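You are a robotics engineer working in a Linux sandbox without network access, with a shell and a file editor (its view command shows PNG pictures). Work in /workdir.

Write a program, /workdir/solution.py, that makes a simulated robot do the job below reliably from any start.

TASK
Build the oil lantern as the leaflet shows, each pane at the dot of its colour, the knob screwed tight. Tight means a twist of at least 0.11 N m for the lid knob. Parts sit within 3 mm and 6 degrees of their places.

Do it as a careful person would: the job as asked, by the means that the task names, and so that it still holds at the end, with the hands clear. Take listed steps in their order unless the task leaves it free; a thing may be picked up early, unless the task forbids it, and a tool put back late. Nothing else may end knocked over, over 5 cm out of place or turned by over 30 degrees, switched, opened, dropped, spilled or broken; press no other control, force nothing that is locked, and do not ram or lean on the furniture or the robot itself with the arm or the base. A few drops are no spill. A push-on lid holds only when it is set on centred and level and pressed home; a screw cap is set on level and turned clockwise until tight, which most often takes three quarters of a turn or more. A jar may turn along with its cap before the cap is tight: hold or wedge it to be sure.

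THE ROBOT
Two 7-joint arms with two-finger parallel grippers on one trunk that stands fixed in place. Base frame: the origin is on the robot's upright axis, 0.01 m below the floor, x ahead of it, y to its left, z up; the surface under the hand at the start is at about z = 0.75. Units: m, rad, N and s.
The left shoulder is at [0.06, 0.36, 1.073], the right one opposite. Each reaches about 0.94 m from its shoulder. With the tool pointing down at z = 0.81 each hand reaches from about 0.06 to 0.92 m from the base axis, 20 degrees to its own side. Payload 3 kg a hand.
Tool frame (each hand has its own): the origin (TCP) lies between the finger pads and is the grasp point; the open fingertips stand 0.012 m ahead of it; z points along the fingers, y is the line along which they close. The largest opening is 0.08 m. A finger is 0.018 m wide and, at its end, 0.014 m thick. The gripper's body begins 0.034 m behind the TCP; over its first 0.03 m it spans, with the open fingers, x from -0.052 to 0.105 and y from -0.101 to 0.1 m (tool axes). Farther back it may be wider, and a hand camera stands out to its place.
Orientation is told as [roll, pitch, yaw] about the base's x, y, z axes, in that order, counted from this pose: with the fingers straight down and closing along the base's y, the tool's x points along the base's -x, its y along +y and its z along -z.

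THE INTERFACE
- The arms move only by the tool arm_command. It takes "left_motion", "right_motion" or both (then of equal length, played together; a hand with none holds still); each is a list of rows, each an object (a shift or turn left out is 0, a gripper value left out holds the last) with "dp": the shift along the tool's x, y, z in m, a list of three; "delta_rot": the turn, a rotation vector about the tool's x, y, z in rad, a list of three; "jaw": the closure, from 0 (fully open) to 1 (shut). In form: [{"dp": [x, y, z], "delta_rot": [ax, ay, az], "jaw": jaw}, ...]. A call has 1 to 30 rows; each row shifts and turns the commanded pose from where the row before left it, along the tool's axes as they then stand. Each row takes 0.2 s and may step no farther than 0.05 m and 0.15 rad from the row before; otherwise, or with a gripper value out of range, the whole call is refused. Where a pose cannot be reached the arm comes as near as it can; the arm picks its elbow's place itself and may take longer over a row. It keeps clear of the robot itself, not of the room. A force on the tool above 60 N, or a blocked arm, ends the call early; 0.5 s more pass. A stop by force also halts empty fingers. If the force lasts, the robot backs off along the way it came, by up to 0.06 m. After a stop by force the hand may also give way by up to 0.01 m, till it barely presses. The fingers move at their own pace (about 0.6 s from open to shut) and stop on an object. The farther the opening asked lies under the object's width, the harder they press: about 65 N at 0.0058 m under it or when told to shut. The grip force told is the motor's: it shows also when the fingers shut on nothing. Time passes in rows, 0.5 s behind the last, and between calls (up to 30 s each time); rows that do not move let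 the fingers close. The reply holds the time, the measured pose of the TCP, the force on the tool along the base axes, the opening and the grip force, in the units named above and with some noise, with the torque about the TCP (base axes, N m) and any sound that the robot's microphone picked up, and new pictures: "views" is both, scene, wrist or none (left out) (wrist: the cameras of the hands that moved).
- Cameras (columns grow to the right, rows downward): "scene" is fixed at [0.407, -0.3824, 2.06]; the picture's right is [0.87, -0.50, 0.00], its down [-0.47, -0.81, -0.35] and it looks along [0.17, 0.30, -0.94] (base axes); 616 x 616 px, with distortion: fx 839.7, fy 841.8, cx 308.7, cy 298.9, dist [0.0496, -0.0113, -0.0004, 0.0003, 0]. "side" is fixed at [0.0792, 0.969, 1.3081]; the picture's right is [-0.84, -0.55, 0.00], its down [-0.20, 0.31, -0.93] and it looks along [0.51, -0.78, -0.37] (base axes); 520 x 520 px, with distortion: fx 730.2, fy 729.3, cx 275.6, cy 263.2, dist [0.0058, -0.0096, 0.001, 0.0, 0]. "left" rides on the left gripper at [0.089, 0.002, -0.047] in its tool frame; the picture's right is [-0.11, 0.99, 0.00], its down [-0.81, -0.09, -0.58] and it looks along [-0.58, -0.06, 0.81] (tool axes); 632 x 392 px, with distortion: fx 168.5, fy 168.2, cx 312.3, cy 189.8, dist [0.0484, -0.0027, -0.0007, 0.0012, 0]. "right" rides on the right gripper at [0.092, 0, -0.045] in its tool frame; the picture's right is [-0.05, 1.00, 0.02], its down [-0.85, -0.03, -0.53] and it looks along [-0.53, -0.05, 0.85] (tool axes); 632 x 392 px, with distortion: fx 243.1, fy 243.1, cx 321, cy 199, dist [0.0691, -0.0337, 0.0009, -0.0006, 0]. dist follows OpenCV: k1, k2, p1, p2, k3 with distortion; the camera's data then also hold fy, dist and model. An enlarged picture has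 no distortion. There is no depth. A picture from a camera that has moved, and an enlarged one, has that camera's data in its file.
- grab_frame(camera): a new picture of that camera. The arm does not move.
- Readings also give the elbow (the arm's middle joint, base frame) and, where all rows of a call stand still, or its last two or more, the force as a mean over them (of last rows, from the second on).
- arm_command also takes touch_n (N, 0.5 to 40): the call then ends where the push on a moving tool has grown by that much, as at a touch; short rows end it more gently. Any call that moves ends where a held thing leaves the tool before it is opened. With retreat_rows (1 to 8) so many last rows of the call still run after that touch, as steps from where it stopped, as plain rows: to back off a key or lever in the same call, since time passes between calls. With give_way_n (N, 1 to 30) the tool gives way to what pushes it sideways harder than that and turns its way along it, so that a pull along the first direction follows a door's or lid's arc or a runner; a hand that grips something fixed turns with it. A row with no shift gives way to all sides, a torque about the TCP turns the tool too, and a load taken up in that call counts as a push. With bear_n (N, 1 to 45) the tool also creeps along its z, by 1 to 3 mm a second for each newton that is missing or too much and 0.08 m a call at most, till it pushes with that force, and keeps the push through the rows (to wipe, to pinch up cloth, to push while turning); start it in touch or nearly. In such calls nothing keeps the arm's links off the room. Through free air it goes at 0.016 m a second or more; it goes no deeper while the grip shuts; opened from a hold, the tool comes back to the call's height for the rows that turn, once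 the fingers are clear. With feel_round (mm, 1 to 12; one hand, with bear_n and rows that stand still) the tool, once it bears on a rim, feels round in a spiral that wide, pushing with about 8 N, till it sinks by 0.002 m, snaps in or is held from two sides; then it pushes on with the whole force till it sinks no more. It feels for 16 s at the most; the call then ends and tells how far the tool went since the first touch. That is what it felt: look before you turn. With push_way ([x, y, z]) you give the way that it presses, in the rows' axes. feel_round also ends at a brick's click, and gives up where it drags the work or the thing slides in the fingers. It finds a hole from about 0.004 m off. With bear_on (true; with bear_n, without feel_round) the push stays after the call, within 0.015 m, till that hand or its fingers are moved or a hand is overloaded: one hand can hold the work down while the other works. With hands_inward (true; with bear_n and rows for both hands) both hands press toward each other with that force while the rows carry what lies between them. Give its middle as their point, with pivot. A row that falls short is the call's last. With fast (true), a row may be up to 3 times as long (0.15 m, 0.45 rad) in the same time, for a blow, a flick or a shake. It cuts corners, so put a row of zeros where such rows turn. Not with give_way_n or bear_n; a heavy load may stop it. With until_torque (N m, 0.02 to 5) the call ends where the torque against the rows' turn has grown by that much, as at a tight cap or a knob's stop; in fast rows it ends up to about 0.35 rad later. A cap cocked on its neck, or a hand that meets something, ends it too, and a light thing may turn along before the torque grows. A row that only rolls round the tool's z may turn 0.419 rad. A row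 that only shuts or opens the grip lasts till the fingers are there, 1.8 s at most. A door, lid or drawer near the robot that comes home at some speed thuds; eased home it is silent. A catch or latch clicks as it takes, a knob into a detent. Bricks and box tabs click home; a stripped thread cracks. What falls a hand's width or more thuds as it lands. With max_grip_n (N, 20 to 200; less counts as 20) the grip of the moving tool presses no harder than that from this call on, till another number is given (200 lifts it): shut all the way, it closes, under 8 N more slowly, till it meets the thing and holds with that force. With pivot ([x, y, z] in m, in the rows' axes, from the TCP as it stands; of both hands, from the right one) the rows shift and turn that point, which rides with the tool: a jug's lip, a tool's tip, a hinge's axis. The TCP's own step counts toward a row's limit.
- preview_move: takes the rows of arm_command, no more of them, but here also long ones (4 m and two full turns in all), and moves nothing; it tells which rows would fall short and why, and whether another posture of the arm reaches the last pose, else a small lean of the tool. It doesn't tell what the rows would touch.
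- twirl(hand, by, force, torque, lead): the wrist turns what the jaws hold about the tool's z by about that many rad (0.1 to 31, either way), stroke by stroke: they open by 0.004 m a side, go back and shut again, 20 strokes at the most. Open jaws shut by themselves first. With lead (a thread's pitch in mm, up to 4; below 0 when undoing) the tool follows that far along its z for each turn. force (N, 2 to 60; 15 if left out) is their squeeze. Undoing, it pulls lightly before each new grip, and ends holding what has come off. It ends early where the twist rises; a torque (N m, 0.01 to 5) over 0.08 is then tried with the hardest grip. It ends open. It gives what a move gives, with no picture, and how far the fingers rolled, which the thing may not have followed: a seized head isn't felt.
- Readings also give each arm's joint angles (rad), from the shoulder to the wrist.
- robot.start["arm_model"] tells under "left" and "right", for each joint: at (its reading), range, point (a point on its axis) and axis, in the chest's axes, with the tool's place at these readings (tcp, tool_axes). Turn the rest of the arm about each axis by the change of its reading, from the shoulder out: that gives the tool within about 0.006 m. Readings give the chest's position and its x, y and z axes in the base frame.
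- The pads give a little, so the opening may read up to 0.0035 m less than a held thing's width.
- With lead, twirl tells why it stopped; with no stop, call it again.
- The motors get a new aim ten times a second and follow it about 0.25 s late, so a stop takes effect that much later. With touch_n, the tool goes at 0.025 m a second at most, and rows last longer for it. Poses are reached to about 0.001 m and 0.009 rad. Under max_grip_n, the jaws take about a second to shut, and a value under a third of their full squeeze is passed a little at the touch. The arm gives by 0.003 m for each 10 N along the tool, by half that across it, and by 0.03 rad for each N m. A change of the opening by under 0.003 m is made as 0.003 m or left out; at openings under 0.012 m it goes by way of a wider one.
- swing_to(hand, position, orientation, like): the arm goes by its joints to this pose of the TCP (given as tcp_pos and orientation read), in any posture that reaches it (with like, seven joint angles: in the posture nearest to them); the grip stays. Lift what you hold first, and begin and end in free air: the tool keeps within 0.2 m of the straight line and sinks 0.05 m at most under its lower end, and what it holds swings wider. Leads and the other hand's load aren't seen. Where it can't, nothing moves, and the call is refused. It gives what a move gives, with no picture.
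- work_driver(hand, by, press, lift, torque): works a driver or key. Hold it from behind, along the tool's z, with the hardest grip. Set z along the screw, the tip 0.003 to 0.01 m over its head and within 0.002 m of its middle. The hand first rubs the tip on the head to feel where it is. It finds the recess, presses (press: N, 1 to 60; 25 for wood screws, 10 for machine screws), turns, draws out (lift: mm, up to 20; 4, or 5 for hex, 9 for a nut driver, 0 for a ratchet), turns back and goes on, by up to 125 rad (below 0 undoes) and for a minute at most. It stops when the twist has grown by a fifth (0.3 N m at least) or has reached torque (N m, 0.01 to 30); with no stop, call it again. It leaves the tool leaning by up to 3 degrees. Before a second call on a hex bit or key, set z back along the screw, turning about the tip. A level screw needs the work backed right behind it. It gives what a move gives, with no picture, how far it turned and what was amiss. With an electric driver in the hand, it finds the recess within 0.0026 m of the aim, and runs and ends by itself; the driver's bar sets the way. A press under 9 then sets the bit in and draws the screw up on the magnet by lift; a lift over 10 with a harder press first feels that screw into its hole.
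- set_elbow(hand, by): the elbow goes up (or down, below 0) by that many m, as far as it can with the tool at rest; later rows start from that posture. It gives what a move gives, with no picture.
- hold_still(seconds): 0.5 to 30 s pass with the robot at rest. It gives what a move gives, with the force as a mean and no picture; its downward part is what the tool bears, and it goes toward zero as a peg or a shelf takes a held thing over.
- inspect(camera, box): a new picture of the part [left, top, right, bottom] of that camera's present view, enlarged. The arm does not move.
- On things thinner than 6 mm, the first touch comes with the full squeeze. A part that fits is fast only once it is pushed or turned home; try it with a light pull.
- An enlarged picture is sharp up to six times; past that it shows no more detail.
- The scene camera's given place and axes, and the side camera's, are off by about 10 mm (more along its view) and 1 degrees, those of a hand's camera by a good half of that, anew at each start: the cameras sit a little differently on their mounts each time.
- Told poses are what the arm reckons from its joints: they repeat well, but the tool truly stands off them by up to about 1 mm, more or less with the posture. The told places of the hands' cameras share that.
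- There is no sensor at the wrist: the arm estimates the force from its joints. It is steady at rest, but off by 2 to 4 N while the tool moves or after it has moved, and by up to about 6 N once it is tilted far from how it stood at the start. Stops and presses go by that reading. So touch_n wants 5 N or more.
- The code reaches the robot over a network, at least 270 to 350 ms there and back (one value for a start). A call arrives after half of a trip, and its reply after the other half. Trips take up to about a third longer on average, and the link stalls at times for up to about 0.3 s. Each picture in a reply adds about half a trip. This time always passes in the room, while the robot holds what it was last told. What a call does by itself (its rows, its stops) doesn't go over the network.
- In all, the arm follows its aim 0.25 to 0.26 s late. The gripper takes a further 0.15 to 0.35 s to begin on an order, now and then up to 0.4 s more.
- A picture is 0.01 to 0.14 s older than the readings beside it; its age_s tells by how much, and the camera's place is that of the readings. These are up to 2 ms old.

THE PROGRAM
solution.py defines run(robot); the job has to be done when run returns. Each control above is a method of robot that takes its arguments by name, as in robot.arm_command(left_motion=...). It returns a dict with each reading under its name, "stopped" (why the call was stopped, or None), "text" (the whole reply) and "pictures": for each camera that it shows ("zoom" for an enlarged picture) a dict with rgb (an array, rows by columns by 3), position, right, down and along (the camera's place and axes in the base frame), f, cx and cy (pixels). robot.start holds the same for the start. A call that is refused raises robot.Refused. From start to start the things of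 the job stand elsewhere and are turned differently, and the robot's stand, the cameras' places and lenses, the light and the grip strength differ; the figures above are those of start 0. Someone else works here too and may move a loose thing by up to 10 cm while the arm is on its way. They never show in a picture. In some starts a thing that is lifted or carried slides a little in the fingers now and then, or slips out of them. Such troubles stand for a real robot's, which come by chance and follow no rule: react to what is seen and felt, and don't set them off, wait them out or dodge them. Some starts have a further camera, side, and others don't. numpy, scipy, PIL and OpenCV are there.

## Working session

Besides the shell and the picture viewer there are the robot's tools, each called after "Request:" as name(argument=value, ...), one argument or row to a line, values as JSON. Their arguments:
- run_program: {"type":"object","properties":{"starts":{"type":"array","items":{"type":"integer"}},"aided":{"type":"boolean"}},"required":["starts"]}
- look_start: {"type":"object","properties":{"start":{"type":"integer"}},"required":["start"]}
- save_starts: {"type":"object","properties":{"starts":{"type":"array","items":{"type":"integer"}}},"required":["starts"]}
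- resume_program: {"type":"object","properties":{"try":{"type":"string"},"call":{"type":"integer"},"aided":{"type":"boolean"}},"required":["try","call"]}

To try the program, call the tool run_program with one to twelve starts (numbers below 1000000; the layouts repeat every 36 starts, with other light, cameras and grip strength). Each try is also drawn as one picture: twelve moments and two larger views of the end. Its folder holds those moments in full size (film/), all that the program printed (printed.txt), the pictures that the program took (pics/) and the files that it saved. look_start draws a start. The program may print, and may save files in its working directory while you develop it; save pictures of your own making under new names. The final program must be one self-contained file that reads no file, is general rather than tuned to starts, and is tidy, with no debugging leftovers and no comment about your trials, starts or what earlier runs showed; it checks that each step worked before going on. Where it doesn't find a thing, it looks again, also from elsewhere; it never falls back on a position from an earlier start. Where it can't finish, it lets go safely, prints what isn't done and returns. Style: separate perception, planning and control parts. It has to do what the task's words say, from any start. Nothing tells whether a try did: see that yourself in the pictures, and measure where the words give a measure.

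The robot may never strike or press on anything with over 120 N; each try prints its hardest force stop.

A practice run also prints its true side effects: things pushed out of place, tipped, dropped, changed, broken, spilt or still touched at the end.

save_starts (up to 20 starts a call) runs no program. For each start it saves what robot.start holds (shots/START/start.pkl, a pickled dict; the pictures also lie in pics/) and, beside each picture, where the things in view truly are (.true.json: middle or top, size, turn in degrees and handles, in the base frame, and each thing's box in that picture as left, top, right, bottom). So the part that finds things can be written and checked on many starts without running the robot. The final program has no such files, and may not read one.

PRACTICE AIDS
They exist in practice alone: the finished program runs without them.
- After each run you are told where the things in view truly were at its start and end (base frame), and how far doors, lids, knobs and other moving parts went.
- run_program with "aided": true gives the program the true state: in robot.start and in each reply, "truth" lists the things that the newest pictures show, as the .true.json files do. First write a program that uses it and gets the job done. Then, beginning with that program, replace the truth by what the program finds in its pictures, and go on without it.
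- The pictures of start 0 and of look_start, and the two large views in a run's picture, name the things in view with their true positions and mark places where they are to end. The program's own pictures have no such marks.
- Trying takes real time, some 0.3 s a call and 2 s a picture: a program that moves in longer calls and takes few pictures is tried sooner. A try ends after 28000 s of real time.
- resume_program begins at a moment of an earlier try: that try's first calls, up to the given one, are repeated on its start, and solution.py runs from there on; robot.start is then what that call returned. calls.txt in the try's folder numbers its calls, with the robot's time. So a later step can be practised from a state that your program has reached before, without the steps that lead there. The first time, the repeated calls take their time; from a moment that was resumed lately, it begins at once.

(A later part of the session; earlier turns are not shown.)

```bash
cd /workdir && cat dev/wrap.py dev/ed.py dev/res.sh dev/ov.sh dev/sv.py dev/plansim.py; cat dev/lib.py
```

```text
"""dev wrapper: logs + overlays + snapshots"""
import sys,os,pickle,time,traceback,glob
sys.path.insert(0,'/workdir/dev')
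import lib as L
from lib import np,cv2,MM,DEG
class Log:
    n=0;t=0;truth=[];k=0;robot=None;views=[]
def log(*a): print(f'{Log.n:3d} {Log.t:5.0f}',*a,file=Log.f,flush=True)
class Proxy:
    def __getattr__(s,name):
        if name.startswith('__'): raise AttributeError(name)
        f=getattr(Log.robot,name)
        if name in('start','Refused'): return f
        def g(**k):
            r=f(**k);Log.n+=1;Log.t=r.get('time_s',Log.t)
            if r.get('truth') and r.get('pictures'): Log.truth=r['truth']
            if name not in('inspect','grab_frame'):
                h='left' if 'left_motion' in k else 'right'
                extra=[l.replace("the force on the tool changed by as much as was asked; the commanded pose now lies on the row's line, as far along as the tool got",'touch') for l in r['text'].split('\n') if not l.startswith(('left_','right_','time_s','chest','left joints','right joints'))]
                if extra: log('   !',h,r.get(h+'_tcp_pos'),r.get(h+'_ft_force'),r.get(h+'_width'),*extra)
            return r
        return g
def hook(owner,name,after,before=None):
    f=getattr(owner,name)
    def g(*a,**k):
        if before: before(*a,**k)
        t=time.process_time()
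        try: r=f(*a,**k)
        except L.Trouble as e:
            if not hasattr(e,'told'): e.told=1;log('TROUBLE',name,e)
            raise
        Log.dt=time.process_time()-t
        if after: after(r,*a,**k)
        return r
    setattr(owner,name,g)
def terr(part):
    key=part.name if 'pane' in part.name or 'rack' in part.name else {'lid':'pierced','candle':'votive'}.get(part.name,part.name)
    C=[np.array(t['centre']) for t in Log.truth if key in t['name']]
    if not C: return ''
    c=min(C,key=lambda c:L.norm(c-part.middle));return 'true'+str(((part.point((0,0,(part.shape.low[2]+part.shape.high[2])/2))-c)/MM).round(1))
def shown(kind,r,view,part,others,**extra):
    Log.k+=1;p=part.at(r[1])
    log(f'  #{Log.k} {kind} {part.name} {r[0]:.2f} d{((p.pose.p-part.pose.p)/MM).round(1)} r{(L.rotvec(p.pose.R@part.pose.R.T)/DEG).round(1)}',terr(p),f'{Log.dt:.1f}s')
    im=L.overlay(view,[p],others);cv2.putText(im,f'{part.name} {r[0]:.2f}',(5,im.shape[0]-8),0,0.6,(0,255,255),2);cv2.imwrite(f'ov/{Log.k}.jpg',im)
    kept,view.kept=view.kept,{}
    pickle.dump((kind,view,(part.name,part.pose,part.scale,bool(part.seat),len(part.shape.solids)),[(o.name,o.pose,o.scale) for o in others],r,extra,terr(p)),open(f'ov/{Log.k}.pkl','wb'));view.kept=kept
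def install():
    hook(L,'recognise',lambda r,v,p,o,*a:shown('see',r,v,p,o,args=a))
    hook(L,'recognise_held',lambda r,v,p,t,o:shown('held',r,v,p,o,tool=t))
    hook(L.Scout,'sight_base',lambda r,s,c,g,d:shown('gauge '+c.name,(r[1],r[2].pose),r[0],g,()))
    hook(L.Scout,'find_base',lambda r,s:log('BASE',s.world.base.pose.p,round(s.world.base.scale*1e3,4),[round(t['size'][0]/.1418,3) for t in Log.robot.start.get('truth',[]) if 'crown' in t['name']],s.world.dots,[(c.fix.p/MM,L.rotvec(c.fix.R)/DEG) for c in [a.camera for a in s.body.arms.values()]]))
    hook(L.Scout,'name_panes',lambda r,s:log('PANES',[(p.name,terr(p)) for p in s.world.panes]))
    hook(L.Planner,'choose',lambda p,s,w:log(f'PLAN {p.part.name} {p.hand} cost {p.cost:.1f} w{p.pinch.width} tilt {L.tool_tilt(p.part.pose@p.grip)/DEG:.0f} roll {L.roll(p.hand,p.part.pose@p.grip):.1f} at {p.part.pose.p} -> {p.seat.holder.name} {Log.dt:.1f}s'))
    hook(L.Arm,'settle',lambda r,a,p,w:log('   settle',((a.pose.p-p.p)/MM).round(1),(L.rotvec(a.pose.R@p.R.T)/DEG).round(1)))
    hook(L.Arm,'shut',lambda r,a,p,*x,**k:log('   shut',p.name,(a.width/p.scale).round(1)))
    hook(L,'misplacement',lambda r,p,s:log('PLACED',p.name,((p.pose.p-s.pose.p)/MM).round(1),round(r[1]/DEG,1)))
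    hook(L.Arm,'wring',lambda r,a,ang,**k:log('   wring',round(ang,1),k,a.pose.p,a.force,r) if abs(ang)>.1 else print(r,end=' ',file=Log.f))
    def snap(b,*a): pickle.dump((b,Log.k),open(f'snap/{Log.n}.pkl','wb'));log('---')
    hook(L.Builder,'advance',None,snap)
    if hasattr(L.Builder,'tighten'): hook(L.Builder,'tighten',None,snap)
def named(name):
    return getattr(L,(name if 'rack' in name else name.split()[-1]).upper().replace(' ','_'))
def load(path):
    b,k=pickle.load(open(path,'rb'))
    for p in b.world.kit+[b.world.leaflet]: p.shape=named(p.name)
    return b,k
def run(robot,resume=None,job=None):
    Log.robot=robot;Log.f=open('log.txt','w');os.makedirs('ov',exist_ok=True);os.makedirs('snap',exist_ok=True);install();t=time.time()
    try:
        if resume:
            b,Log.k=load(f'/workdir/runs/{resume[0]}/snap/{resume[1]}.pkl');Log.n=resume[1]
            (job or L.Builder.assemble)(b)
        elif job: job(L.Builder(Proxy()))
        else: L.run(Proxy())
        log('END')
    except Exception: log(traceback.format_exc())
    log('real',round(time.time()-t),'cpu',round(time.process_time()));print(' '*3000)
def sub(f,a,b):
    import glob
    f=glob.glob(f'/workdir/src/{f}*')[0] if not f.startswith('/') else f
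    s=open(f).read();assert s.count(a)==1,(f,s.count(a),a);open(f,'w').write(s.replace(a,b))
def between(f,a,b,new):
    import glob
    f=glob.glob(f'/workdir/src/{f}*')[0] if not f.startswith('/') else f
    s=open(f).read();i=s.index(a);j=s.index(b,i+1) if b else len(s);open(f,'w').write(s[:i]+new+s[j:])
# res.sh [run call]
if [ -n "$1" ]; then A=",resume=('$1',$2)"; fi
cat > /workdir/solution.py <<F
import sys; sys.path.insert(0,'/workdir/dev')
import wrap
def run(robot): wrap.run(robot$A)
F
# usage: ov.sh run cols scale n...
d=$(ls -d /workdir/runs/*$1 | tail -1); c=$2; s=$3; shift 3
cd $d/ov; python /workdir/dev/mont.py /workdir/view/a.png $c $s $(for n in "$@"; do echo $n.jpg; done)
import sys,glob,re
for d in sorted(glob.glob(f'/workdir/runs/{sys.argv[1]}*')):
    T=open(d+'/log.txt').read().split('---')[0].split('\n');o=[];last=None
    for l in T:
        m=re.search(r'#(\d+) (see|gauge) ([a-z ]+) (\d\.\d\d)(.*)',l)
        if m:
            if m[3]!=last: o.append(f'| #{m[1]} {m[3].replace(" base","")}');last=m[3]
            t=re.search(r'true\[(.*)\]',m[5]);e=max(abs(float(x)) for x in t[1].split()) if t else 0
            o.append(m[4][2:]+('' if e<3 else f'({e:.0f})'))
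        elif 'BASE' in l: o.append(l[l.index(']')+1:l.index("['")])
        elif 'PANES' in l: o.append('PANES '+' '.join(f'{max(abs(float(x)) for x in t.split()):.0f}' for t in re.findall(r'true\[(.*?)\]',l)))
        elif 'END' not in l: o.append(l)
    print(d[14:],*o)
from lib import *
import wrap
for d in sorted(glob.glob(f'/workdir/runs/{sys.argv[1]}*')):
    f=min(glob.glob(d+'/snap/*'),key=lambda f:int(f.split('/')[-1][:-4]));b,_=wrap.load(f);o=[];t=time.time()
    def bring(wants):
        p=b.planner.choose(wants);o.append(f'EARLY {p.part.name} {p.cost:.0f}/{tool_tilt(p.part.pose@p.grip)/DEG:.0f}');p.part.pose=p.seat.pose
    b.bring=bring
    try:
      b.make_room()
      while b.wants() and len(o)<30:
        p=b.planner.choose(b.wants());tl=tool_tilt(p.part.pose@p.grip)/DEG
        o.append(f"{p.part.name[:4]}:{p.hand[0].upper()}{p.cost:.0f}"+(f'/{tl:.0f}' if tl>3 else '')+('e' if p.pinch.cost else '')+('>rest' if p.seat.holder.root is not b.world.base else ''))
        p.part.pose=p.seat.pose;p.part.seat=p.seat if p.seat.holder.shape else None
    except Trouble as e: o.append(str(e))
    print(d[14:],*o,round(time.time()-t))
import sys,pickle,glob,time,json; sys.path.insert(0,'/workdir/dev')
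for f in sorted(glob.glob('/workdir/src/*.py')): exec(compile(open(f).read(),f,'exec'))
from mont import mont
np.set_printoptions(precision=3,suppress=True,linewidth=170)
def overlay(v,parts,others=(),crop=None,col=(0,255,0),r=6):
    im=v.rgb[...,::-1].copy();U=[]
    for p in parts:
        U.append(v.project(seen_edges(v,p,others)[0]))
    U=np.vstack(U) if U else np.zeros((0,2))
    if crop and len(U):
        c=(U.min(0)+U.max(0))/2;h=np.ptp(U,axis=0).max()*0.65;k=crop/2/h
        A=np.array([[k,0,crop/2-k*c[0]],[0,k,crop/2-k*c[1]]]);im=cv2.warpAffine(im,A,(crop,crop),flags=cv2.INTER_CUBIC);U=U@A[:,:2].T+A[:,2]
    for u in U: cv2.circle(im,tuple(int(a) for a in np.round(u*8)),r,col,-1,cv2.LINE_AA,3)
    return im
def shot(s):
    S=pickle.load(open(f'/workdir/shots/{s}/start.pkl','rb'))
    T=json.load(open(glob.glob(f'/workdir/shots/{s}/pics/*scene.true.json')[0]))
    return S,(T if isinstance(T,list) else T.get('things',T))
SHOTS=list(range(20))+[36,40,72]
def load4(path):
    C={h:Pose(*c) for h,c in pickle.load(open('/workdir/dev/cal4.pkl','rb')).items()};V={}
    for n,k,r,t in pickle.load(open(path,'rb')):
        if n in('inspect','grab_frame'):
            p=list(r['pictures'].values())[0];v=View(p,camera_pose(p)@C.get(k['camera'],Pose()));v.truth=r.get('truth');v.camera=k['camera'];V.setdefault(t,[]).append(v)
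    return V
def genfit(views,model,x0,sig,Ls=(4,3,2,1.5,1,0.7,0.5,0.5),others=()):
    """model(x)->Part"""
    x0=np.array(x0,float)+np.random.default_rng(0).random(len(x0))*0.01;x=x0.copy();sig=np.array(sig,float)
    def pts(p,v):
        E=p.shape.edges(p.pose.local(v.pose.p)/p.scale);return p.point(E[:,:3]),E[:,3:]@p.pose.R.T
    for L in Ls:
        J=[];r=[];p=model(x);Q=[model(x+1e-5*e) for e in np.eye(len(x))]
        for v in views:
            P,T=pts(p,v);n,off=edge_offsets(v,P,T,L*MM);ok=np.isfinite(off)&v.shows(P,5)
            for o in (p,*others,*v.fingers): ok&=~o.hides(P,v.pose.p)
            J.append(np.array([((pts(q,v)[0]-P)*n).sum(1)/1e-5 for q in Q]).T[ok]/MM);r.append(off[ok]/MM)
        J=np.vstack(J);r=np.concatenate(r);dx=np.zeros(len(x))
        for s in np.geomspace(L/2,max(L/8,0.12),8):
            w=1/(1+((r-J@dx)/s)**2)**2/0.3**2
            dx=np.linalg.solve(J.T@(J*w[:,None])+np.diag(1/sig**2),J.T@(w*r)-(x-x0)/sig**2)
        x+=dx
    print(x,'n',len(r),'med',np.median(abs(r)).round(3),'support',[round(support(v,model(x),others),2) for v in views]);return model(x)
def tri(vs,px):
    A=0;b=0
    for v,u in zip(vs,px):
        d=v.rays([u])[0];M=np.eye(3)-np.outer(d,d);A=A+M;b=b+M@v.pose.p
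    return np.linalg.solve(A,b)/MM
def named(name): return globals()[(name if 'rack' in name else name.split()[-1]).upper().replace(' ','_')]
def rec(run,k):
    kind,view,(name,pose,scale,seat,ns),others,r,extra,te=pickle.load(open(glob.glob(f'/workdir/runs/{run}')[0]+f'/ov/{k}.pkl','rb'))
    return namedtuple('R','kind view part others result extra te')(kind,view,Part(name,named(name),pose,scale,seat or None),[Part(n,named(n),p,s) for n,p,s in others],r,extra,te)
def bundle(groups,shape,x0,sig,Ls=(2,1.5,1,0.7,0.5,0.5,0.4)):
    """groups: (views, pose, scale, freedom) ; shape(x)->Shape"""
    x0=np.array(x0,float)+np.random.default_rng(0).random(len(x0))*0.01;x=x0.copy();n=len(x);G=len(groups);S=np.zeros((G,6));sig=np.r_[sig,np.ones(6*G)]
    def part(g,sh): v,p,sc,F=groups[g];t=F@S[g];return Part('p',sh,p.turned(t[3:]).shifted(t[:3]),sc)
    def pts(p,v):
        E=p.shape.edges(p.pose.local(v.pose.p)/p.scale);return p.point(E[:,:3]),E[:,3:]@p.pose.R.T
    for L in Ls:
        J=[];r=[];sh=shape(x);Q=[shape(x+1e-5*e) for e in np.eye(n)]
        for g in range(G):
            p=part(g,sh)
            for v in groups[g][0]:
                P,T=pts(p,v);a,off=edge_offsets(v,P,T,L*MM);ok=np.isfinite(off)&v.shows(P,5)
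                for o in (p,*v.fingers,*getattr(v,'others',())): ok&=~o.hides(P,v.pose.p)
                j=np.zeros((len(P),n+6*G));j[:,:n]=np.array([((pts(part(g,q),v)[0]-P)*a).sum(1)/1e-5 for q in Q]).T
                j[:,n+6*g:n+6*g+6]=np.c_[a,np.cross(P-p.pose.p,a)]@groups[g][3];J.append(j[ok]/MM);r.append(off[ok]/MM)
        J=np.vstack(J);r=np.concatenate(r);dx=np.zeros(n+6*G)
        for s in np.geomspace(L/2,max(L/6,0.15),8):
            w=1/(1+((r-J@dx)/s)**2)**2/0.4**2
            dx=np.linalg.solve(J.T@(J*w[:,None])+np.diag(1/sig**2),J.T@(w*r)-np.r_[x-x0,S.ravel()]/sig**2)
        x+=dx[:n];S+=dx[n:].reshape(G,6)
    P=[part(g,shape(x)) for g in range(G)]
    print(x.round(2),'med',np.median(abs(r)).round(3),'support',[float(round(support(v,p,getattr(v,'others',())),2)) for g,p in zip(groups,P) for v in g[0]],[((g[3]@s)[:3]/MM).round(1).tolist() for g,s in zip(groups,S)])
    return [overlay(v,[p],getattr(v,'others',()),crop=420) for g,p in zip(groups,P) for v in g[0]]
```

Request:
resume_program(
  try="018_start4",
  call=80,
  aided=true,
)

```text
start 4: the program ran to its end; ended at 1110 s after 610 calls; force stops 0; side effects: none; picture: runs/021_start4/film.png
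truly, at the start (base frame, m): grooved post middle [0.64, 0.15, 0.798], turned -158.0 degrees; grooved post middle [0.63, 0.102, 0.798], turned -31.0 degrees; grooved post middle [0.686, 0.141, 0.798], turned 62.0 degrees; grooved post middle [0.676, 0.093, 0.798], turned 169.0 degrees; grooved post middle [0.732, 0.132, 0.798], turned -171.0 degrees; grooved post middle [0.722, 0.084, 0.798], turned 84.0 degrees; red pane middle [0.623, -0.267, 0.783], turned -127.0 degrees; orange pane middle [0.569, -0.227, 0.783], turned -127.0 degrees; yellow pane middle [0.516, -0.187, 0.783], turned 53.0 degrees; green pane middle [0.542, -0.207, 0.783], turned -127.0 degrees; blue pane middle [0.596, -0.247, 0.783], turned -127.0 degrees; purple pane middle [0.65, -0.287, 0.783], turned 53.0 degrees; drip dish middle [0.801, 0.047, 0.746], turned -101.0 degrees; candle cup middle [0.685, 0.204, 0.75], turned 24.0 degrees; votive candle middle [0.8, -0.356, 0.755], turned 47.0 degrees; lantern crown middle [0.497, -0.344, 0.744], turned -115.0 degrees
truly, at the end (base frame, m): grooved post middle [0.693, -0.11, 0.795], turned -35.0 degrees; grooved post middle [0.698, -0.053, 0.795], turned 25.0 degrees; grooved post middle [0.598, -0.044, 0.795], turned 25.0 degrees; grooved post middle [0.651, -0.019, 0.795], turned -155.0 degrees; grooved post middle [0.593, -0.102, 0.795], turned 85.0 degrees; grooved post middle [0.64, -0.135, 0.795], turned 25.0 degrees; red pane middle [0.625, -0.031, 0.794], turned -155.0 degrees; orange pane middle [0.596, -0.073, 0.794], turned -95.0 degrees; yellow pane middle [0.617, -0.119, 0.794], turned 145.0 degrees; green pane middle [0.667, -0.122, 0.794], turned -155.0 degrees; blue pane middle [0.696, -0.081, 0.794], turned -95.0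 degrees; purple pane middle [0.675, -0.036, 0.794], turned 145.0 degrees; drip dish middle [0.646, -0.077, 0.757], turned 121.0 degrees; candle cup middle [0.646, -0.078, 0.765], turned -11.0 degrees; votive candle middle [0.647, -0.078, 0.774], turned 117.0 degrees; lantern crown middle [0.646, -0.077, 0.84], turned -95.0 degrees
```

View /workdir/start0/pics/000_scene.png

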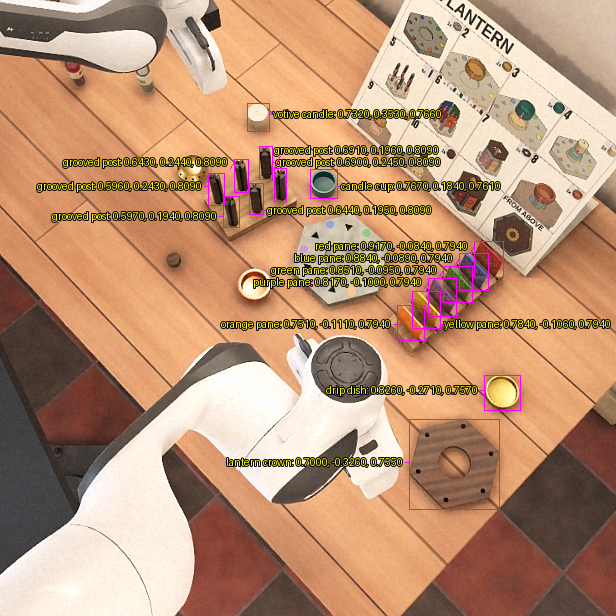

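View /workdir/runs/021_start4/film.png

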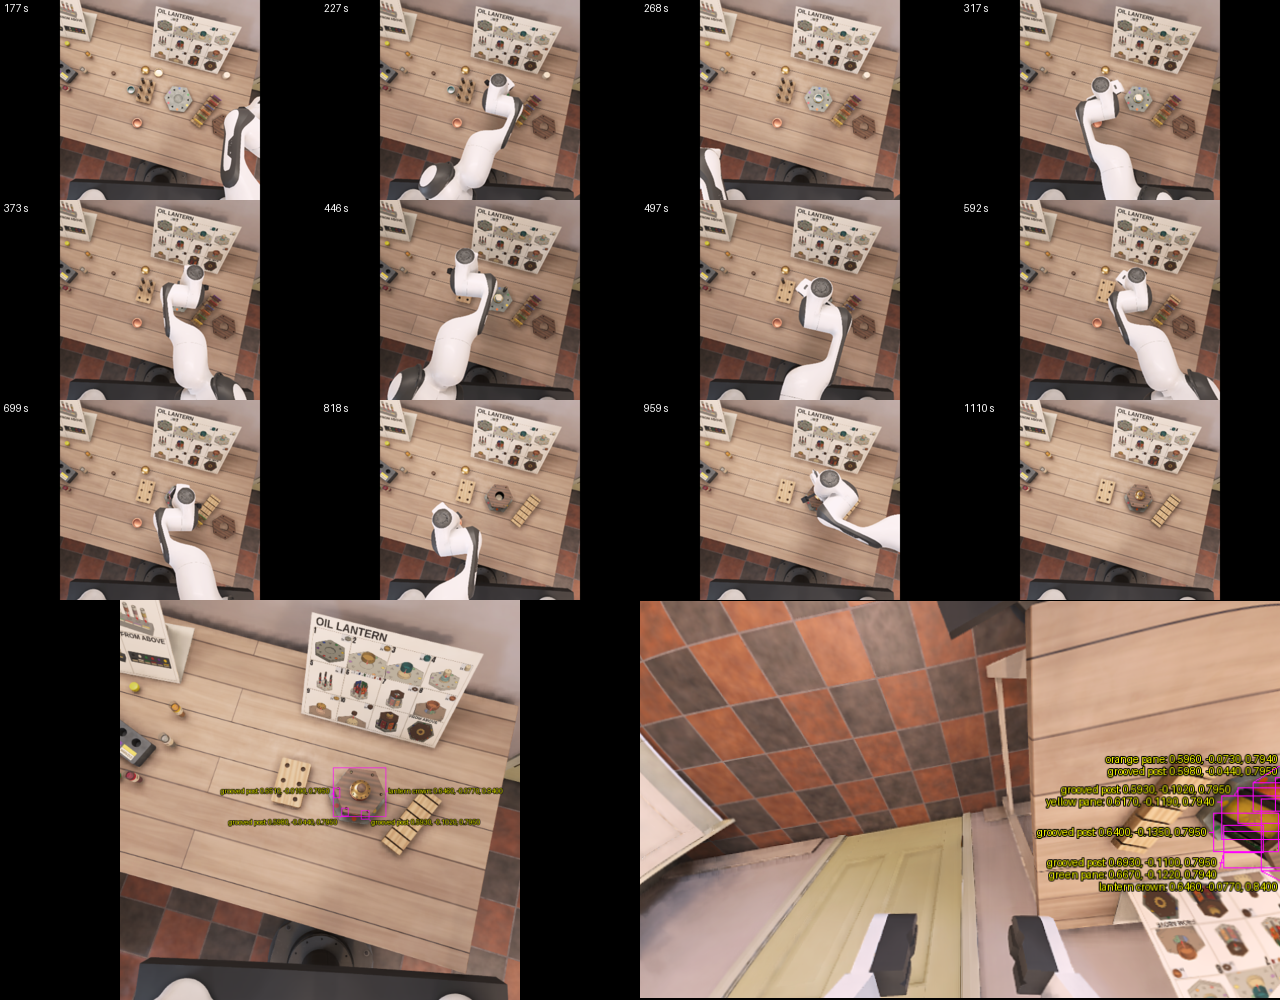

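```bash
cd /workdir/runs/021_start4 && grep -v -e ' #' -e settle log.txt | cut -c1-210 | head -150
```

```text
 80     0 ---
 80     0 PLAN dish left cost 3.0 w52.1 tilt 7 roll 1.2 at [0.801 0.047 0.739] -> base 0.4s
 88   196    shut dish 50.7
102   215    ! left [0.6469, -0.0753, 0.7721] [-1.1, -0.5, -2.2] 0.0509 stopped in row 4 (left hand): touch
103   227    ! left [0.6467, -0.076, 0.7678] [-0.5, 2.0, -1.3] 0.0506 the left tool went since the first touch: [0.0, -0.0004, -0.0038] stopped in row 2 (left hand): it sank and bears again, or is held from two
106   230 PLACED dish [ 1.9  0.6 -0.3] 0.7
106   230 ---
106   230 PLAN cup left cost 1.4 w43.9 tilt 8 roll -0.5 at [0.684 0.204 0.739] -> dish 0.4s
113   242    shut cup 43.0
127   258    ! left [0.6457, -0.0769, 0.7798] [-1.2, 0.6, 0.8] 0.0432 stopped in row 6 (left hand): touch
130   260 PLACED cup [-0.4 -1.   0.1] 0.1
130   260 ---
130   260 PLAN candle right cost 0.7 w35.7 tilt 7 roll -0.3 at [ 0.802 -0.358  0.739] -> cup 0.3s
139   283    shut candle 34.0
153   299    ! right [0.6469, -0.0788, 0.7919] [1.5, 0.2, -0.6] 0.0341 stopped in row 9 (right hand): touch
156   302 PLACED candle [-0.1  1.7  0.1] 0.5
156   302 ---
156   302 PLAN post right cost 0.8 w18.4 tilt 0 roll -0.6 at [0.63  0.103 0.759] -> base 0.3s
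159   306 PLAN post right cost 0.6 w18.4 tilt 0 roll -0.9 at [0.631 0.102 0.759] -> base 0.1s
167   318    shut post 18.1
180   336 PLACED post [ 0.   0.3 -0.3] 0.5
180   336 ---
180   336 PLAN post right cost 0.6 w18.4 tilt 0 roll -1.7 at [0.641 0.15  0.758] -> base 0.3s
183   342 PLAN post right cost 1.0 w18.4 tilt 0 roll -2.2 at [0.641 0.149 0.758] -> base 0.1s
191   355    shut post 18.1
205   377 PLACED post [ 0.3  0.3 -0.4] 0.7
205   377 ---
205   377 PLAN post right cost 1.2 w18.4 tilt 0 roll -0.6 at [0.677 0.092 0.758] -> base 0.3s
208   381 PLAN post right cost 1.3 w18.4 tilt 0 roll -0.6 at [0.677 0.093 0.758] -> base 0.1s
216   392    shut post 18.1
226   405    ! right [0.6499, -0.0198, 0.8331] [1.3, 1.7, 0.2] 0.0182 stopped in row 5 (right hand): touch
227   423    ! right [0.6499, -0.0191, 0.8217] [5.1, 2.0, 7.9] 0.0182 the right tool went since the first touch: [0.0001, 0.001, -0.0006]
230   426 PLACED post [ 0.2  0.7 -0.4] 0.6
230   426 ---
230   426 PLAN post left cost 0.8 w18.4 tilt 0 roll -0.1 at [0.723 0.083 0.758] -> base 0.3s
235   442 PLAN post left cost 0.7 w18.4 tilt 1 roll -0.5 at [0.722 0.084 0.758] -> base 0.1s
243   454    shut post 17.9
259   472 PLACED post [ 0.4  0.4 -0.3] 1.8
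259   472 ---
259   472 PLAN post left cost 0.9 w18.4 tilt 0 roll -0.1 at [0.685 0.141 0.758] -> base 0.2s
262   477 PLAN post left cost 0.6 w18.4 tilt 0 roll 1.2 at [0.686 0.14  0.758] -> base 0.1s
271   492    shut post 18.1
284   507    ! left [0.5976, -0.0446, 0.8214] [-0.3, 0.2, 0.0] 0.0182 stopped in row 6 (left hand): touch
287   510 PLACED post [-0.3 -0.  -0.3] 0.8
287   510 ---
287   510 PLAN post left cost 1.0 w18.4 tilt 7 roll 0.9 at [0.732 0.132 0.758] -> base 0.1s
290   514 PLAN post left cost 1.0 w18.4 tilt 7 roll 0.2 at [0.732 0.132 0.758] -> base 0.1s
299   527    shut post 18.1
312   542    ! left [0.5916, -0.1023, 0.8342] [-1.3, 0.3, -0.5] 0.0182 stopped in row 3 (left hand): touch
313   547    ! left [0.5906, -0.1028, 0.8221] [-0.3, 0.2, -0.5] 0.0182 the left tool went since the first touch: [-0.0014, -0.0004, -0.0121] stopped in row 2 (left hand): it sank and bears again, or is held fro
316   550 PLACED post [-0.9 -0.1 -0.3] 0.6
316   550 ---
316   550 PLAN purple pane right cost 2.3 w2.8 tilt 0 roll 0.0 at [ 0.65  -0.288  0.744] -> base 0.3s
327   574    shut purple pane 2.9
341   596 PLACED purple pane [ 0.2  0.1 -0. ] 0.3
341   596 ---
341   596 PLAN red pane right cost 2.3 w2.8 tilt 0 roll -0.0 at [ 0.623 -0.268  0.744] -> base 0.3s
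349   608    shut red pane 2.9
362   628    ! right [0.6246, -0.032, 0.8222] [1.6, 1.6, 0.1] 0.0029 stopped in row 3 (right hand): touch
365   631 PLACED red pane [ 1.2  0.8 -0. ] 0.0
365   631 ---
365   631 PLAN blue pane right cost 2.3 w2.8 tilt 0 roll -0.1 at [ 0.596 -0.248  0.744] -> base 0.3s
373   643    shut blue pane 2.9
387   665    ! right [0.6956, -0.0838, 0.8225] [1.8, 1.8, -0.3] 0.0029 stopped in row 3 (right hand): touch
390   668 PLACED blue pane [ 0.5 -1.4  0. ] 0.1
390   668 ---
390   668 PLAN orange pane right cost 2.4 w2.8 tilt 0 roll -0.1 at [ 0.569 -0.228  0.744] -> base 0.3s
398   680    shut orange pane 2.9
412   701    ! right [0.5958, -0.0734, 0.823] [1.0, 2.0, 0.8] 0.0029 stopped in row 3 (right hand): touch
415   704 PLACED orange pane [0.2 0.2 0.1] 0.2
415   704 ---
415   704 PLAN green pane right cost 2.3 w2.8 tilt 0 roll -0.2 at [ 0.542 -0.208  0.744] -> base 0.3s
423   715    shut green pane 2.9
437   736    ! right [0.6664, -0.1227, 0.8224] [1.1, -0.5, 1.8] 0.0029 stopped in row 3 (right hand): touch
440   739 PLACED green pane [-0.1  0.3  0. ] 0.1
440   739 ---
440   739 PLAN yellow pane right cost 2.0 w2.8 tilt 0 roll -0.2 at [ 0.515 -0.188  0.745] -> base 0.1s
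448   750    shut yellow pane 2.9
462   774    ! right [0.6174, -0.1203, 0.8236] [1.6, 1.0, 1.7] 0.0029 stopped in row 3 (right hand): touch
465   776 PLACED yellow pane [ 0.7 -1.4  0. ] 0.1
465   776 ---
465   776 PLAN crown right cost 0.2 w37.6 tilt 0 roll 0.3 at [ 0.497 -0.346  0.74 ] -> base 0.1s
472   788    shut crown 37.8
487   806 PLACED crown [ 0.4 -0.1 -0.3] 0.3
487   806 ---
487   806 PLAN bowl left cost 0.4 w54.1 tilt 0 roll 0.4 at [0.492 0.153 0.739] -> crown 0.3s
495   825    shut bowl 53.1
507   839    ! left [0.6458, -0.0761, 0.857] [0.2, -0.9, -0.1] 0.0533 stopped in row 6 (left hand): touch
510   842 PLACED bowl [ 0.7 -0.2 -0.3] 0.1
510   842 ---
510   842 PLAN lid left cost 0.6 w52.1 tilt 7 roll 0.3 at [0.813 0.128 0.739] -> bowl 0.1s
517   854    shut lid 50.7
528   866    ! left [0.6456, -0.0742, 0.8692] [-0.3, -0.1, 0.5] 0.0509 stopped in row 4 (left hand): touch
531   868 PLACED lid [ 0.   0.6 -0.3] 0.4
531   868 ---
531   868 PLAN knob left cost 0.1 w22.8 tilt 0 roll 0.1 at [0.783 0.319 0.739] -> lid 0.2s
538   881    shut knob 22.0
552   897    ! left [0.6463, -0.0754, 0.892] [-0.2, -0.7, -0.4] 0.0221 stopped in row 4 (left hand): touch
555   900 PLACED knob [ 0.2 -1.6  0.1] 0.3
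555   900 ---
563   921    wring 2.3 {} [ 0.647 -0.08   0.914] [1.3 2.1 1.4] 0.04
588   951    shut knob 22.2
591   959    wring 4.6 {'bear_n': 15} [ 0.646 -0.078  0.893] [ 4.3  1.4 16.7] -0.03
594   965    wring -4.6 {} [ 0.646 -0.077  0.891] [ 0.4  1.6 -2.6] -0.02
598   968    shut knob 22.5
601   976    wring 4.6 {'bear_n': 15} [ 0.646 -0.076  0.893] [ 2.3  2.1 13.2] 0.01
604   982    wring -4.6 {} [ 0.647 -0.077  0.893] [ 0.9 -0.2  1.5] -0.05
610   987    shut knob 22.2
613   994    wring 4.6 {'bear_n': 15} [ 0.647 -0.075  0.894] [ 0.4  1.6 14.4] 0.05
616  1000    wring -4.6 {} [ 0.647 -0.075  0.895] [0.3 1.6 1.1] 0.01
622  1006    shut knob 22.0
625  1013    wring 4.6 {'bear_n': 15} [ 0.648 -0.076  0.893] [-1.7  0.5 13.9] -0.01
628  1019    wring -4.6 {} [ 0.648 -0.076  0.894] [ 0.1 -1.3  2.5] -0.02
633  1024    shut knob 22.0
636  1031    wring 4.6 {'bear_n': 15} [ 0.648 -0.076  0.893] [-0.9  1.1 15.7] 0.07
639  1037    wring -4.6 {} [ 0.649 -0.077  0.893] [ 1.9 -1.3  1.9] 0.16
643  1041    shut knob 22.2
646  1048    wring 4.6 {'bear_n': 15} [ 0.645 -0.077  0.893] [-0.1 -1.2 14.8] 0.05
649  1054    wring -4.6 {} [ 0.646 -0.078  0.893] [ 2.4  0.4 -0.3] 0.09
653  1058    shut knob 22.2
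656  1065    wring 4.6 {'bear_n': 15} [ 0.647 -0.077  0.893] [-0.3  1.2 12.7] 0.09
659  1071    wring -4.6 {} [ 0.647 -0.078  0.895] [2.  1.2 1.4] -0.03
664  1076    shut knob 22.0
667  1082    wring 2.3 {'bear_n': 32} [ 0.647 -0.077  0.893] [ 1.6 -0.1 32.5] 0.23
0.27 0.25 0.31 0.18 0.24 0.17 0.11 0.19 0.21 0.22 0.19 0.16 0.3 0.23 0.22 0.17 0.22 0.26 0.19 0.19 690  1110 END
690  1110 real 1199 cpu 45
```

```bash
cd /workdir/runs/021_start4 && awk '/PLAN crown/{f=1} f' log.txt | grep -v -e '---' | cut -c1-150 | head -120
```

```text
465   776 PLAN crown right cost 0.2 w37.6 tilt 0 roll 0.3 at [ 0.497 -0.346  0.74 ] -> base 0.1s
467   781   #189 see crown 0.85 d[ 0.1  0.8 -0.2] r[-0.  -0.   0.1] true[ 0.5 -0.8  0.4] 0.1s
469   784   #190 see crown 0.92 d[-0.3  0.2  0.4] r[-0. -0. -0.] true[ 0.2 -0.6  0.8] 0.1s
470   785    settle [-0.6 -0.2  0.4] [ 0.1  0.2 -0.3]
472   788    shut crown 37.8
474   789   #191 held crown 0.80 d[-0.5  0.4 -0.3] r[0.2 0.  0. ] true[ 0.8 -0.3  1.2] 0.0s
476   794   #192 see base 0.87 d[ 0.  -0.5  0. ] r[-0.  0. -0.]  0.1s
477   794   #193 held crown 0.84 d[-0.3 -0.1  0.1] r[-0.1 -0.  -0.2] true[ 0.8 -0.   0.4] 0.1s
479   796   #194 see base 0.82 d[-0.1  0.3  0.1] r[-0.  0.  0.]  0.1s
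480   796   #195 held crown 0.86 d[-0.1 -0.1  0. ] r[-0.1 -0.  -0.1] true[ 0.8 -0.6  0.5] 0.1s
483   801    settle [-0.  -0.2  0.5] [-0.3  0.1  0.3]
487   806   #196 see crown 0.93 d[ 0.4 -0.1 -0.3] r[-0.2 -0.   0.1] true[ 0.9 -0.6  0.6] 0.1s
487   806 PLACED crown [ 0.4 -0.1 -0.3] 0.3
487   806 PLAN bowl left cost 0.4 w54.1 tilt 0 roll 0.4 at [0.492 0.153 0.739] -> crown 0.3s
490   818   #197 see bowl 0.79 d[ 0.7  0.6 -0.2] r[0. 0. 0.]  0.1s
492   821   #198 see bowl 0.77 d[0.4 0.3 0.2] r[-0. -0.  0.]  0.1s
493   822    settle [ 0.2  0.1 -0.9] [ 0.2  0.1 -0.1]
495   825    shut bowl 53.1
497   826   #199 held bowl 0.75 d[-0.1  0.2 -0. ] r[0. 0. 0.]  0.1s
499   831   #200 see base 0.84 d[-0.7  0.8 -0.1] r[-0.  -0.  -0.2]  0.2s
500   831   #201 see crown 0.81 d[-0.   0.6 -0.7] r[ 0.4 -0.   0.3] true[ 0.2  0.7 -0.2] 0.2s
501   831   #202 held bowl 0.77 d[ 0. -0.  0.] r[-0.1  0.  -0. ]  0.1s
503   834   #203 see crown 0.82 d[ 0.2  0.  -0.1] r[-0. -0.  0.] true[ 0.4  0.7 -0.3] 0.1s
504   834   #204 held bowl 0.79 d[0. 0. 0.] r[-0.  0.  0.]  0.1s
506   837    settle [ 0.1  0.2 -0.1] [0.1 0.2 0.2]
507   839    ! left [0.6458, -0.0761, 0.857] [0.2, -0.9, -0.1] 0.0533 stopped in row 6 (left hand): touch
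510   842   #205 see bowl 0.93 d[ 0.7 -0.2 -0.3] r[-0.1  0.  -0. ]  0.1s
510   842 PLACED bowl [ 0.7 -0.2 -0.3] 0.1
510   842 PLAN lid left cost 0.6 w52.1 tilt 7 roll 0.3 at [0.813 0.128 0.739] -> bowl 0.1s
512   846   #206 see lid 0.83 d[-0.4 -0.4 -0.9] r[0. 0. 0.]  0.1s
514   848   #207 see lid 0.82 d[-0.  -0.  -0.1] r[-0. -0.  0.]  0.1s
515   850    settle [-0.3 -0.3 -0.8] [ 0.1 -0.1  0.2]
517   854    shut lid 50.7
519   855   #208 held lid 0.66 d[ 0.1 -0.3  0.2] r[-0.2 -0.2  0.1]  0.1s
521   859   #209 see base 0.89 d[ 0.1 -0.  -0.1] r[-0.  -0.   0.1]  0.1s
522   859   #210 see bowl 0.93 d[-0.   0.3 -0.2] r[-0.1  0.1  0. ]  0.1s
523   859   #211 held lid 0.68 d[-0.1 -0.2  0. ] r[-0.2  0.  -0.1]  0.1s
525   862   #212 see bowl 0.92 d[-0.1 -0.1  0.1] r[-0.1  0.   0. ]  0.1s
526   862   #213 held lid 0.67 d[-0.  0.  0.] r[-0.1  0.1 -0. ]  0.1s
527   864    settle [0.1 0.2 0.6] [ 0.  -0.  -0.2]
528   866    ! left [0.6456, -0.0742, 0.8692] [-0.3, -0.1, 0.5] 0.0509 stopped in row 4 (left hand): touch
531   868   #214 see lid 0.81 d[ 0.   0.6 -0.3] r[-0.2 -0.1 -0.3]  0.2s
531   868 PLACED lid [ 0.   0.6 -0.3] 0.4
531   868 PLAN knob left cost 0.1 w22.8 tilt 0 roll 0.1 at [0.783 0.319 0.739] -> lid 0.2s
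533   874   #215 see knob 0.94 d[ 0.6 -0.1 -0.2] r[-0. -0.  0.]  0.1s
535   876   #216 see knob 0.86 d[-0.6  0.6 -0.1] r[-0. -0. -0.]  0.1s
536   878    settle [-0.4 -0.6 -0.7] [-0.3  0.3 -0.1]
538   881    shut knob 22.0
540   882   #217 held knob 0.89 d[-0.1 -0.1  0.1] r[-0.   0.1 -0. ]  0.1s
542   887   #218 see base 0.82 d[-0.  -0.1 -0. ] r[-0.   0.  -0.1]  0.1s
543   887   #219 see lid 0.85 d[ 0.1 -0.  -0.2] r[0.2 0.  0.1]  0.2s
544   887   #220 held knob 0.86 d[-0.  0.  0.] r[ 0.  0. -0.]  0.1s
546   890   #221 see lid 0.86 d[-0.  -0.2 -0. ] r[-0.1  0.1 -0. ]  0.1s
547   890   #222 held knob 0.84 d[-0. -0.  0.] r[-0.  0.  0.]  0.1s
551   895    settle [ 0.   0.3 -0.2] [-0.2 -0.1  0.3]
552   897    ! left [0.6463, -0.0754, 0.892] [-0.2, -0.7, -0.4] 0.0221 stopped in row 4 (left hand): touch
555   900   #223 see knob 0.82 d[ 0.2 -1.6  0.1] r[-0. -0.  0.]  0.1s
555   900 PLACED knob [ 0.2 -1.6  0.1] 0.3
560   917   #224 see base 0.86 d[ 0.7 -0.3  0. ] r[-0.  -0.   0.1]  0.1s
561   917   #225 see lid 0.92 d[-1.1 -1.5  0.6] r[-0.   0.1  1. ]  0.2s
562   919    settle [ 0.2 -0.5  0. ] [ 0.2 -0.1  0.4]
563   921    wring 2.3 {} [ 0.647 -0.08   0.914] [1.3 2.1 1.4] 0.04
-0.03 -0.01 -0.14 -0.08 -0.06 -0.03 -0.13 -0.03 -0.06 -0.02 -0.05 -0.07 -0.09 -0.13 -0.12 0.0 -0.11 -0.01 0.13 -0.01 585   948   #226 see lid 0.91 d[0
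586   948   #227 see knob 0.77 d[-0.1  1.4  0.2] r[ 0.  -0.1  0. ]  0.1s
587   950    settle [-0.2  0.4 -0.8] [ 0.2  0.1 -0. ]
588   951    shut knob 22.2
591   959    wring 4.6 {'bear_n': 15} [ 0.646 -0.078  0.893] [ 4.3  1.4 16.7] -0.03
594   965    wring -4.6 {} [ 0.646 -0.077  0.891] [ 0.4  1.6 -2.6] -0.02
595   965   #228 see lid 0.89 d[-0.4  0.2  0.5] r[-0.   0.  -0.1]  0.2s
596   965   #229 see knob 0.88 d[ 0.8  0.5 -0.2] r[ 0.  -0.1 -0. ]  0.1s
597   967    settle [ 0.3 -0.1 -0.9] [0.1 0.  0.1]
598   968    shut knob 22.5
601   976    wring 4.6 {'bear_n': 15} [ 0.646 -0.076  0.893] [ 2.3  2.1 13.2] 0.01
604   982    wring -4.6 {} [ 0.647 -0.077  0.893] [ 0.9 -0.2  1.5] -0.05
605   982   #230 see lid 0.90 d[ 1.2  0.3 -0.1] r[ 0.1 -0.1 -1.1]  0.2s
606   982   #231 see knob 0.90 d[-0.2  0.  -0.6] r[ 0.  -0.1 -0. ]  0.1s
609   986    settle [-0.1  0.4  0.2] [-0.4 -0.4 -0. ]
610   987    shut knob 22.2
613   994    wring 4.6 {'bear_n': 15} [ 0.647 -0.075  0.894] [ 0.4  1.6 14.4] 0.05
616  1000    wring -4.6 {} [ 0.647 -0.075  0.895] [0.3 1.6 1.1] 0.01
617  1000   #232 see lid 0.90 d[ 0.8  0.5 -0. ] r[-0.  -0.1  0.1]  0.1s
618  1000   #233 see knob 0.88 d[ 0.  -0.  -0.4] r[ 0. -0. -0.]  0.1s
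621  1004    settle [-0.2 -0.3 -0.2] [-0.   0.3  0.1]
622  1006    shut knob 22.0
625  1013    wring 4.6 {'bear_n': 15} [ 0.648 -0.076  0.893] [-1.7  0.5 13.9] -0.01
628  1019    wring -4.6 {} [ 0.648 -0.076  0.894] [ 0.1 -1.3  2.5] -0.02
629  1019   #234 see lid 0.91 d[-0.3 -0.2  0.2] r[0.  0.  0.3]  0.2s
630  1019   #235 see knob 0.88 d[ 0.   0.  -0.7] r[0. 0. 0.]  0.1s
632  1022    settle [-0.2 -0.5  0.3] [-0.1 -0.   0.2]
633  1024    shut knob 22.0
636  1031    wring 4.6 {'bear_n': 15} [ 0.648 -0.076  0.893] [-0.9  1.1 15.7] 0.07
639  1037    wring -4.6 {} [ 0.649 -0.077  0.893] [ 1.9 -1.3  1.9] 0.16
640  1037   #236 see lid 0.86 d[-2.9 -1.  -0.1] r[ 0.1  0.  -1.6]  0.2s
641  1037   #237 see knob 0.89 d[ 0.1  0.1 -0.5] r[ 0.  -0.1  0. ]  0.1s
642  1039    settle [0.3 0.1 0.3] [ 0.   0.  -0.2]
643  1041    shut knob 22.2
646  1048    wring 4.6 {'bear_n': 15} [ 0.645 -0.077  0.893] [-0.1 -1.2 14.8] 0.05
649  1054    wring -4.6 {} [ 0.646 -0.078  0.893] [ 2.4  0.4 -0.3] 0.09
650  1054   #238 see lid 0.89 d[ 2.1 -0.3  0. ] r[ 0.1 -0.1  7.9]  0.2s
651  1054   #239 see knob 0.90 d[-0.4 -0.3 -0.3] r[-0.  0.  0.]  0.1s
652  1056    settle [0.1 0.1 1. ] [0.1 0.1 0.3]
653  1058    shut knob 22.2
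656  1065    wring 4.6 {'bear_n': 15} [ 0.647 -0.077  0.893] [-0.3  1.2 12.7] 0.09
659  1071    wring -4.6 {} [ 0.647 -0.078  0.895] [2.  1.2 1.4] -0.03
660  1071   #240 see lid 0.90 d[ 0.5  0.4 -0.1] r[-0.  -0.   6.6]  0.2s
661  1071   #241 see knob 0.88 d[ 0.3 -0.1  0. ] r[-0. -0. -0.]  0.1s
663  1074    settle [0.5 0.3 1.2] [-0.   0.1  0. ]
664  1076    shut knob 22.0
667  1082    wring 2.3 {'bear_n': 32} [ 0.647 -0.077  0.893] [ 1.6 -0.1 32.5] 0.23
0.27 0.25 0.31 0.18 0.24 0.17 0.11 0.19 0.21 0.22 0.19 0.16 0.3 0.23 0.22 0.17 0.22 0.26 0.19 0.19 690  1110 END
690  1110 real 1199 cpu 45
```

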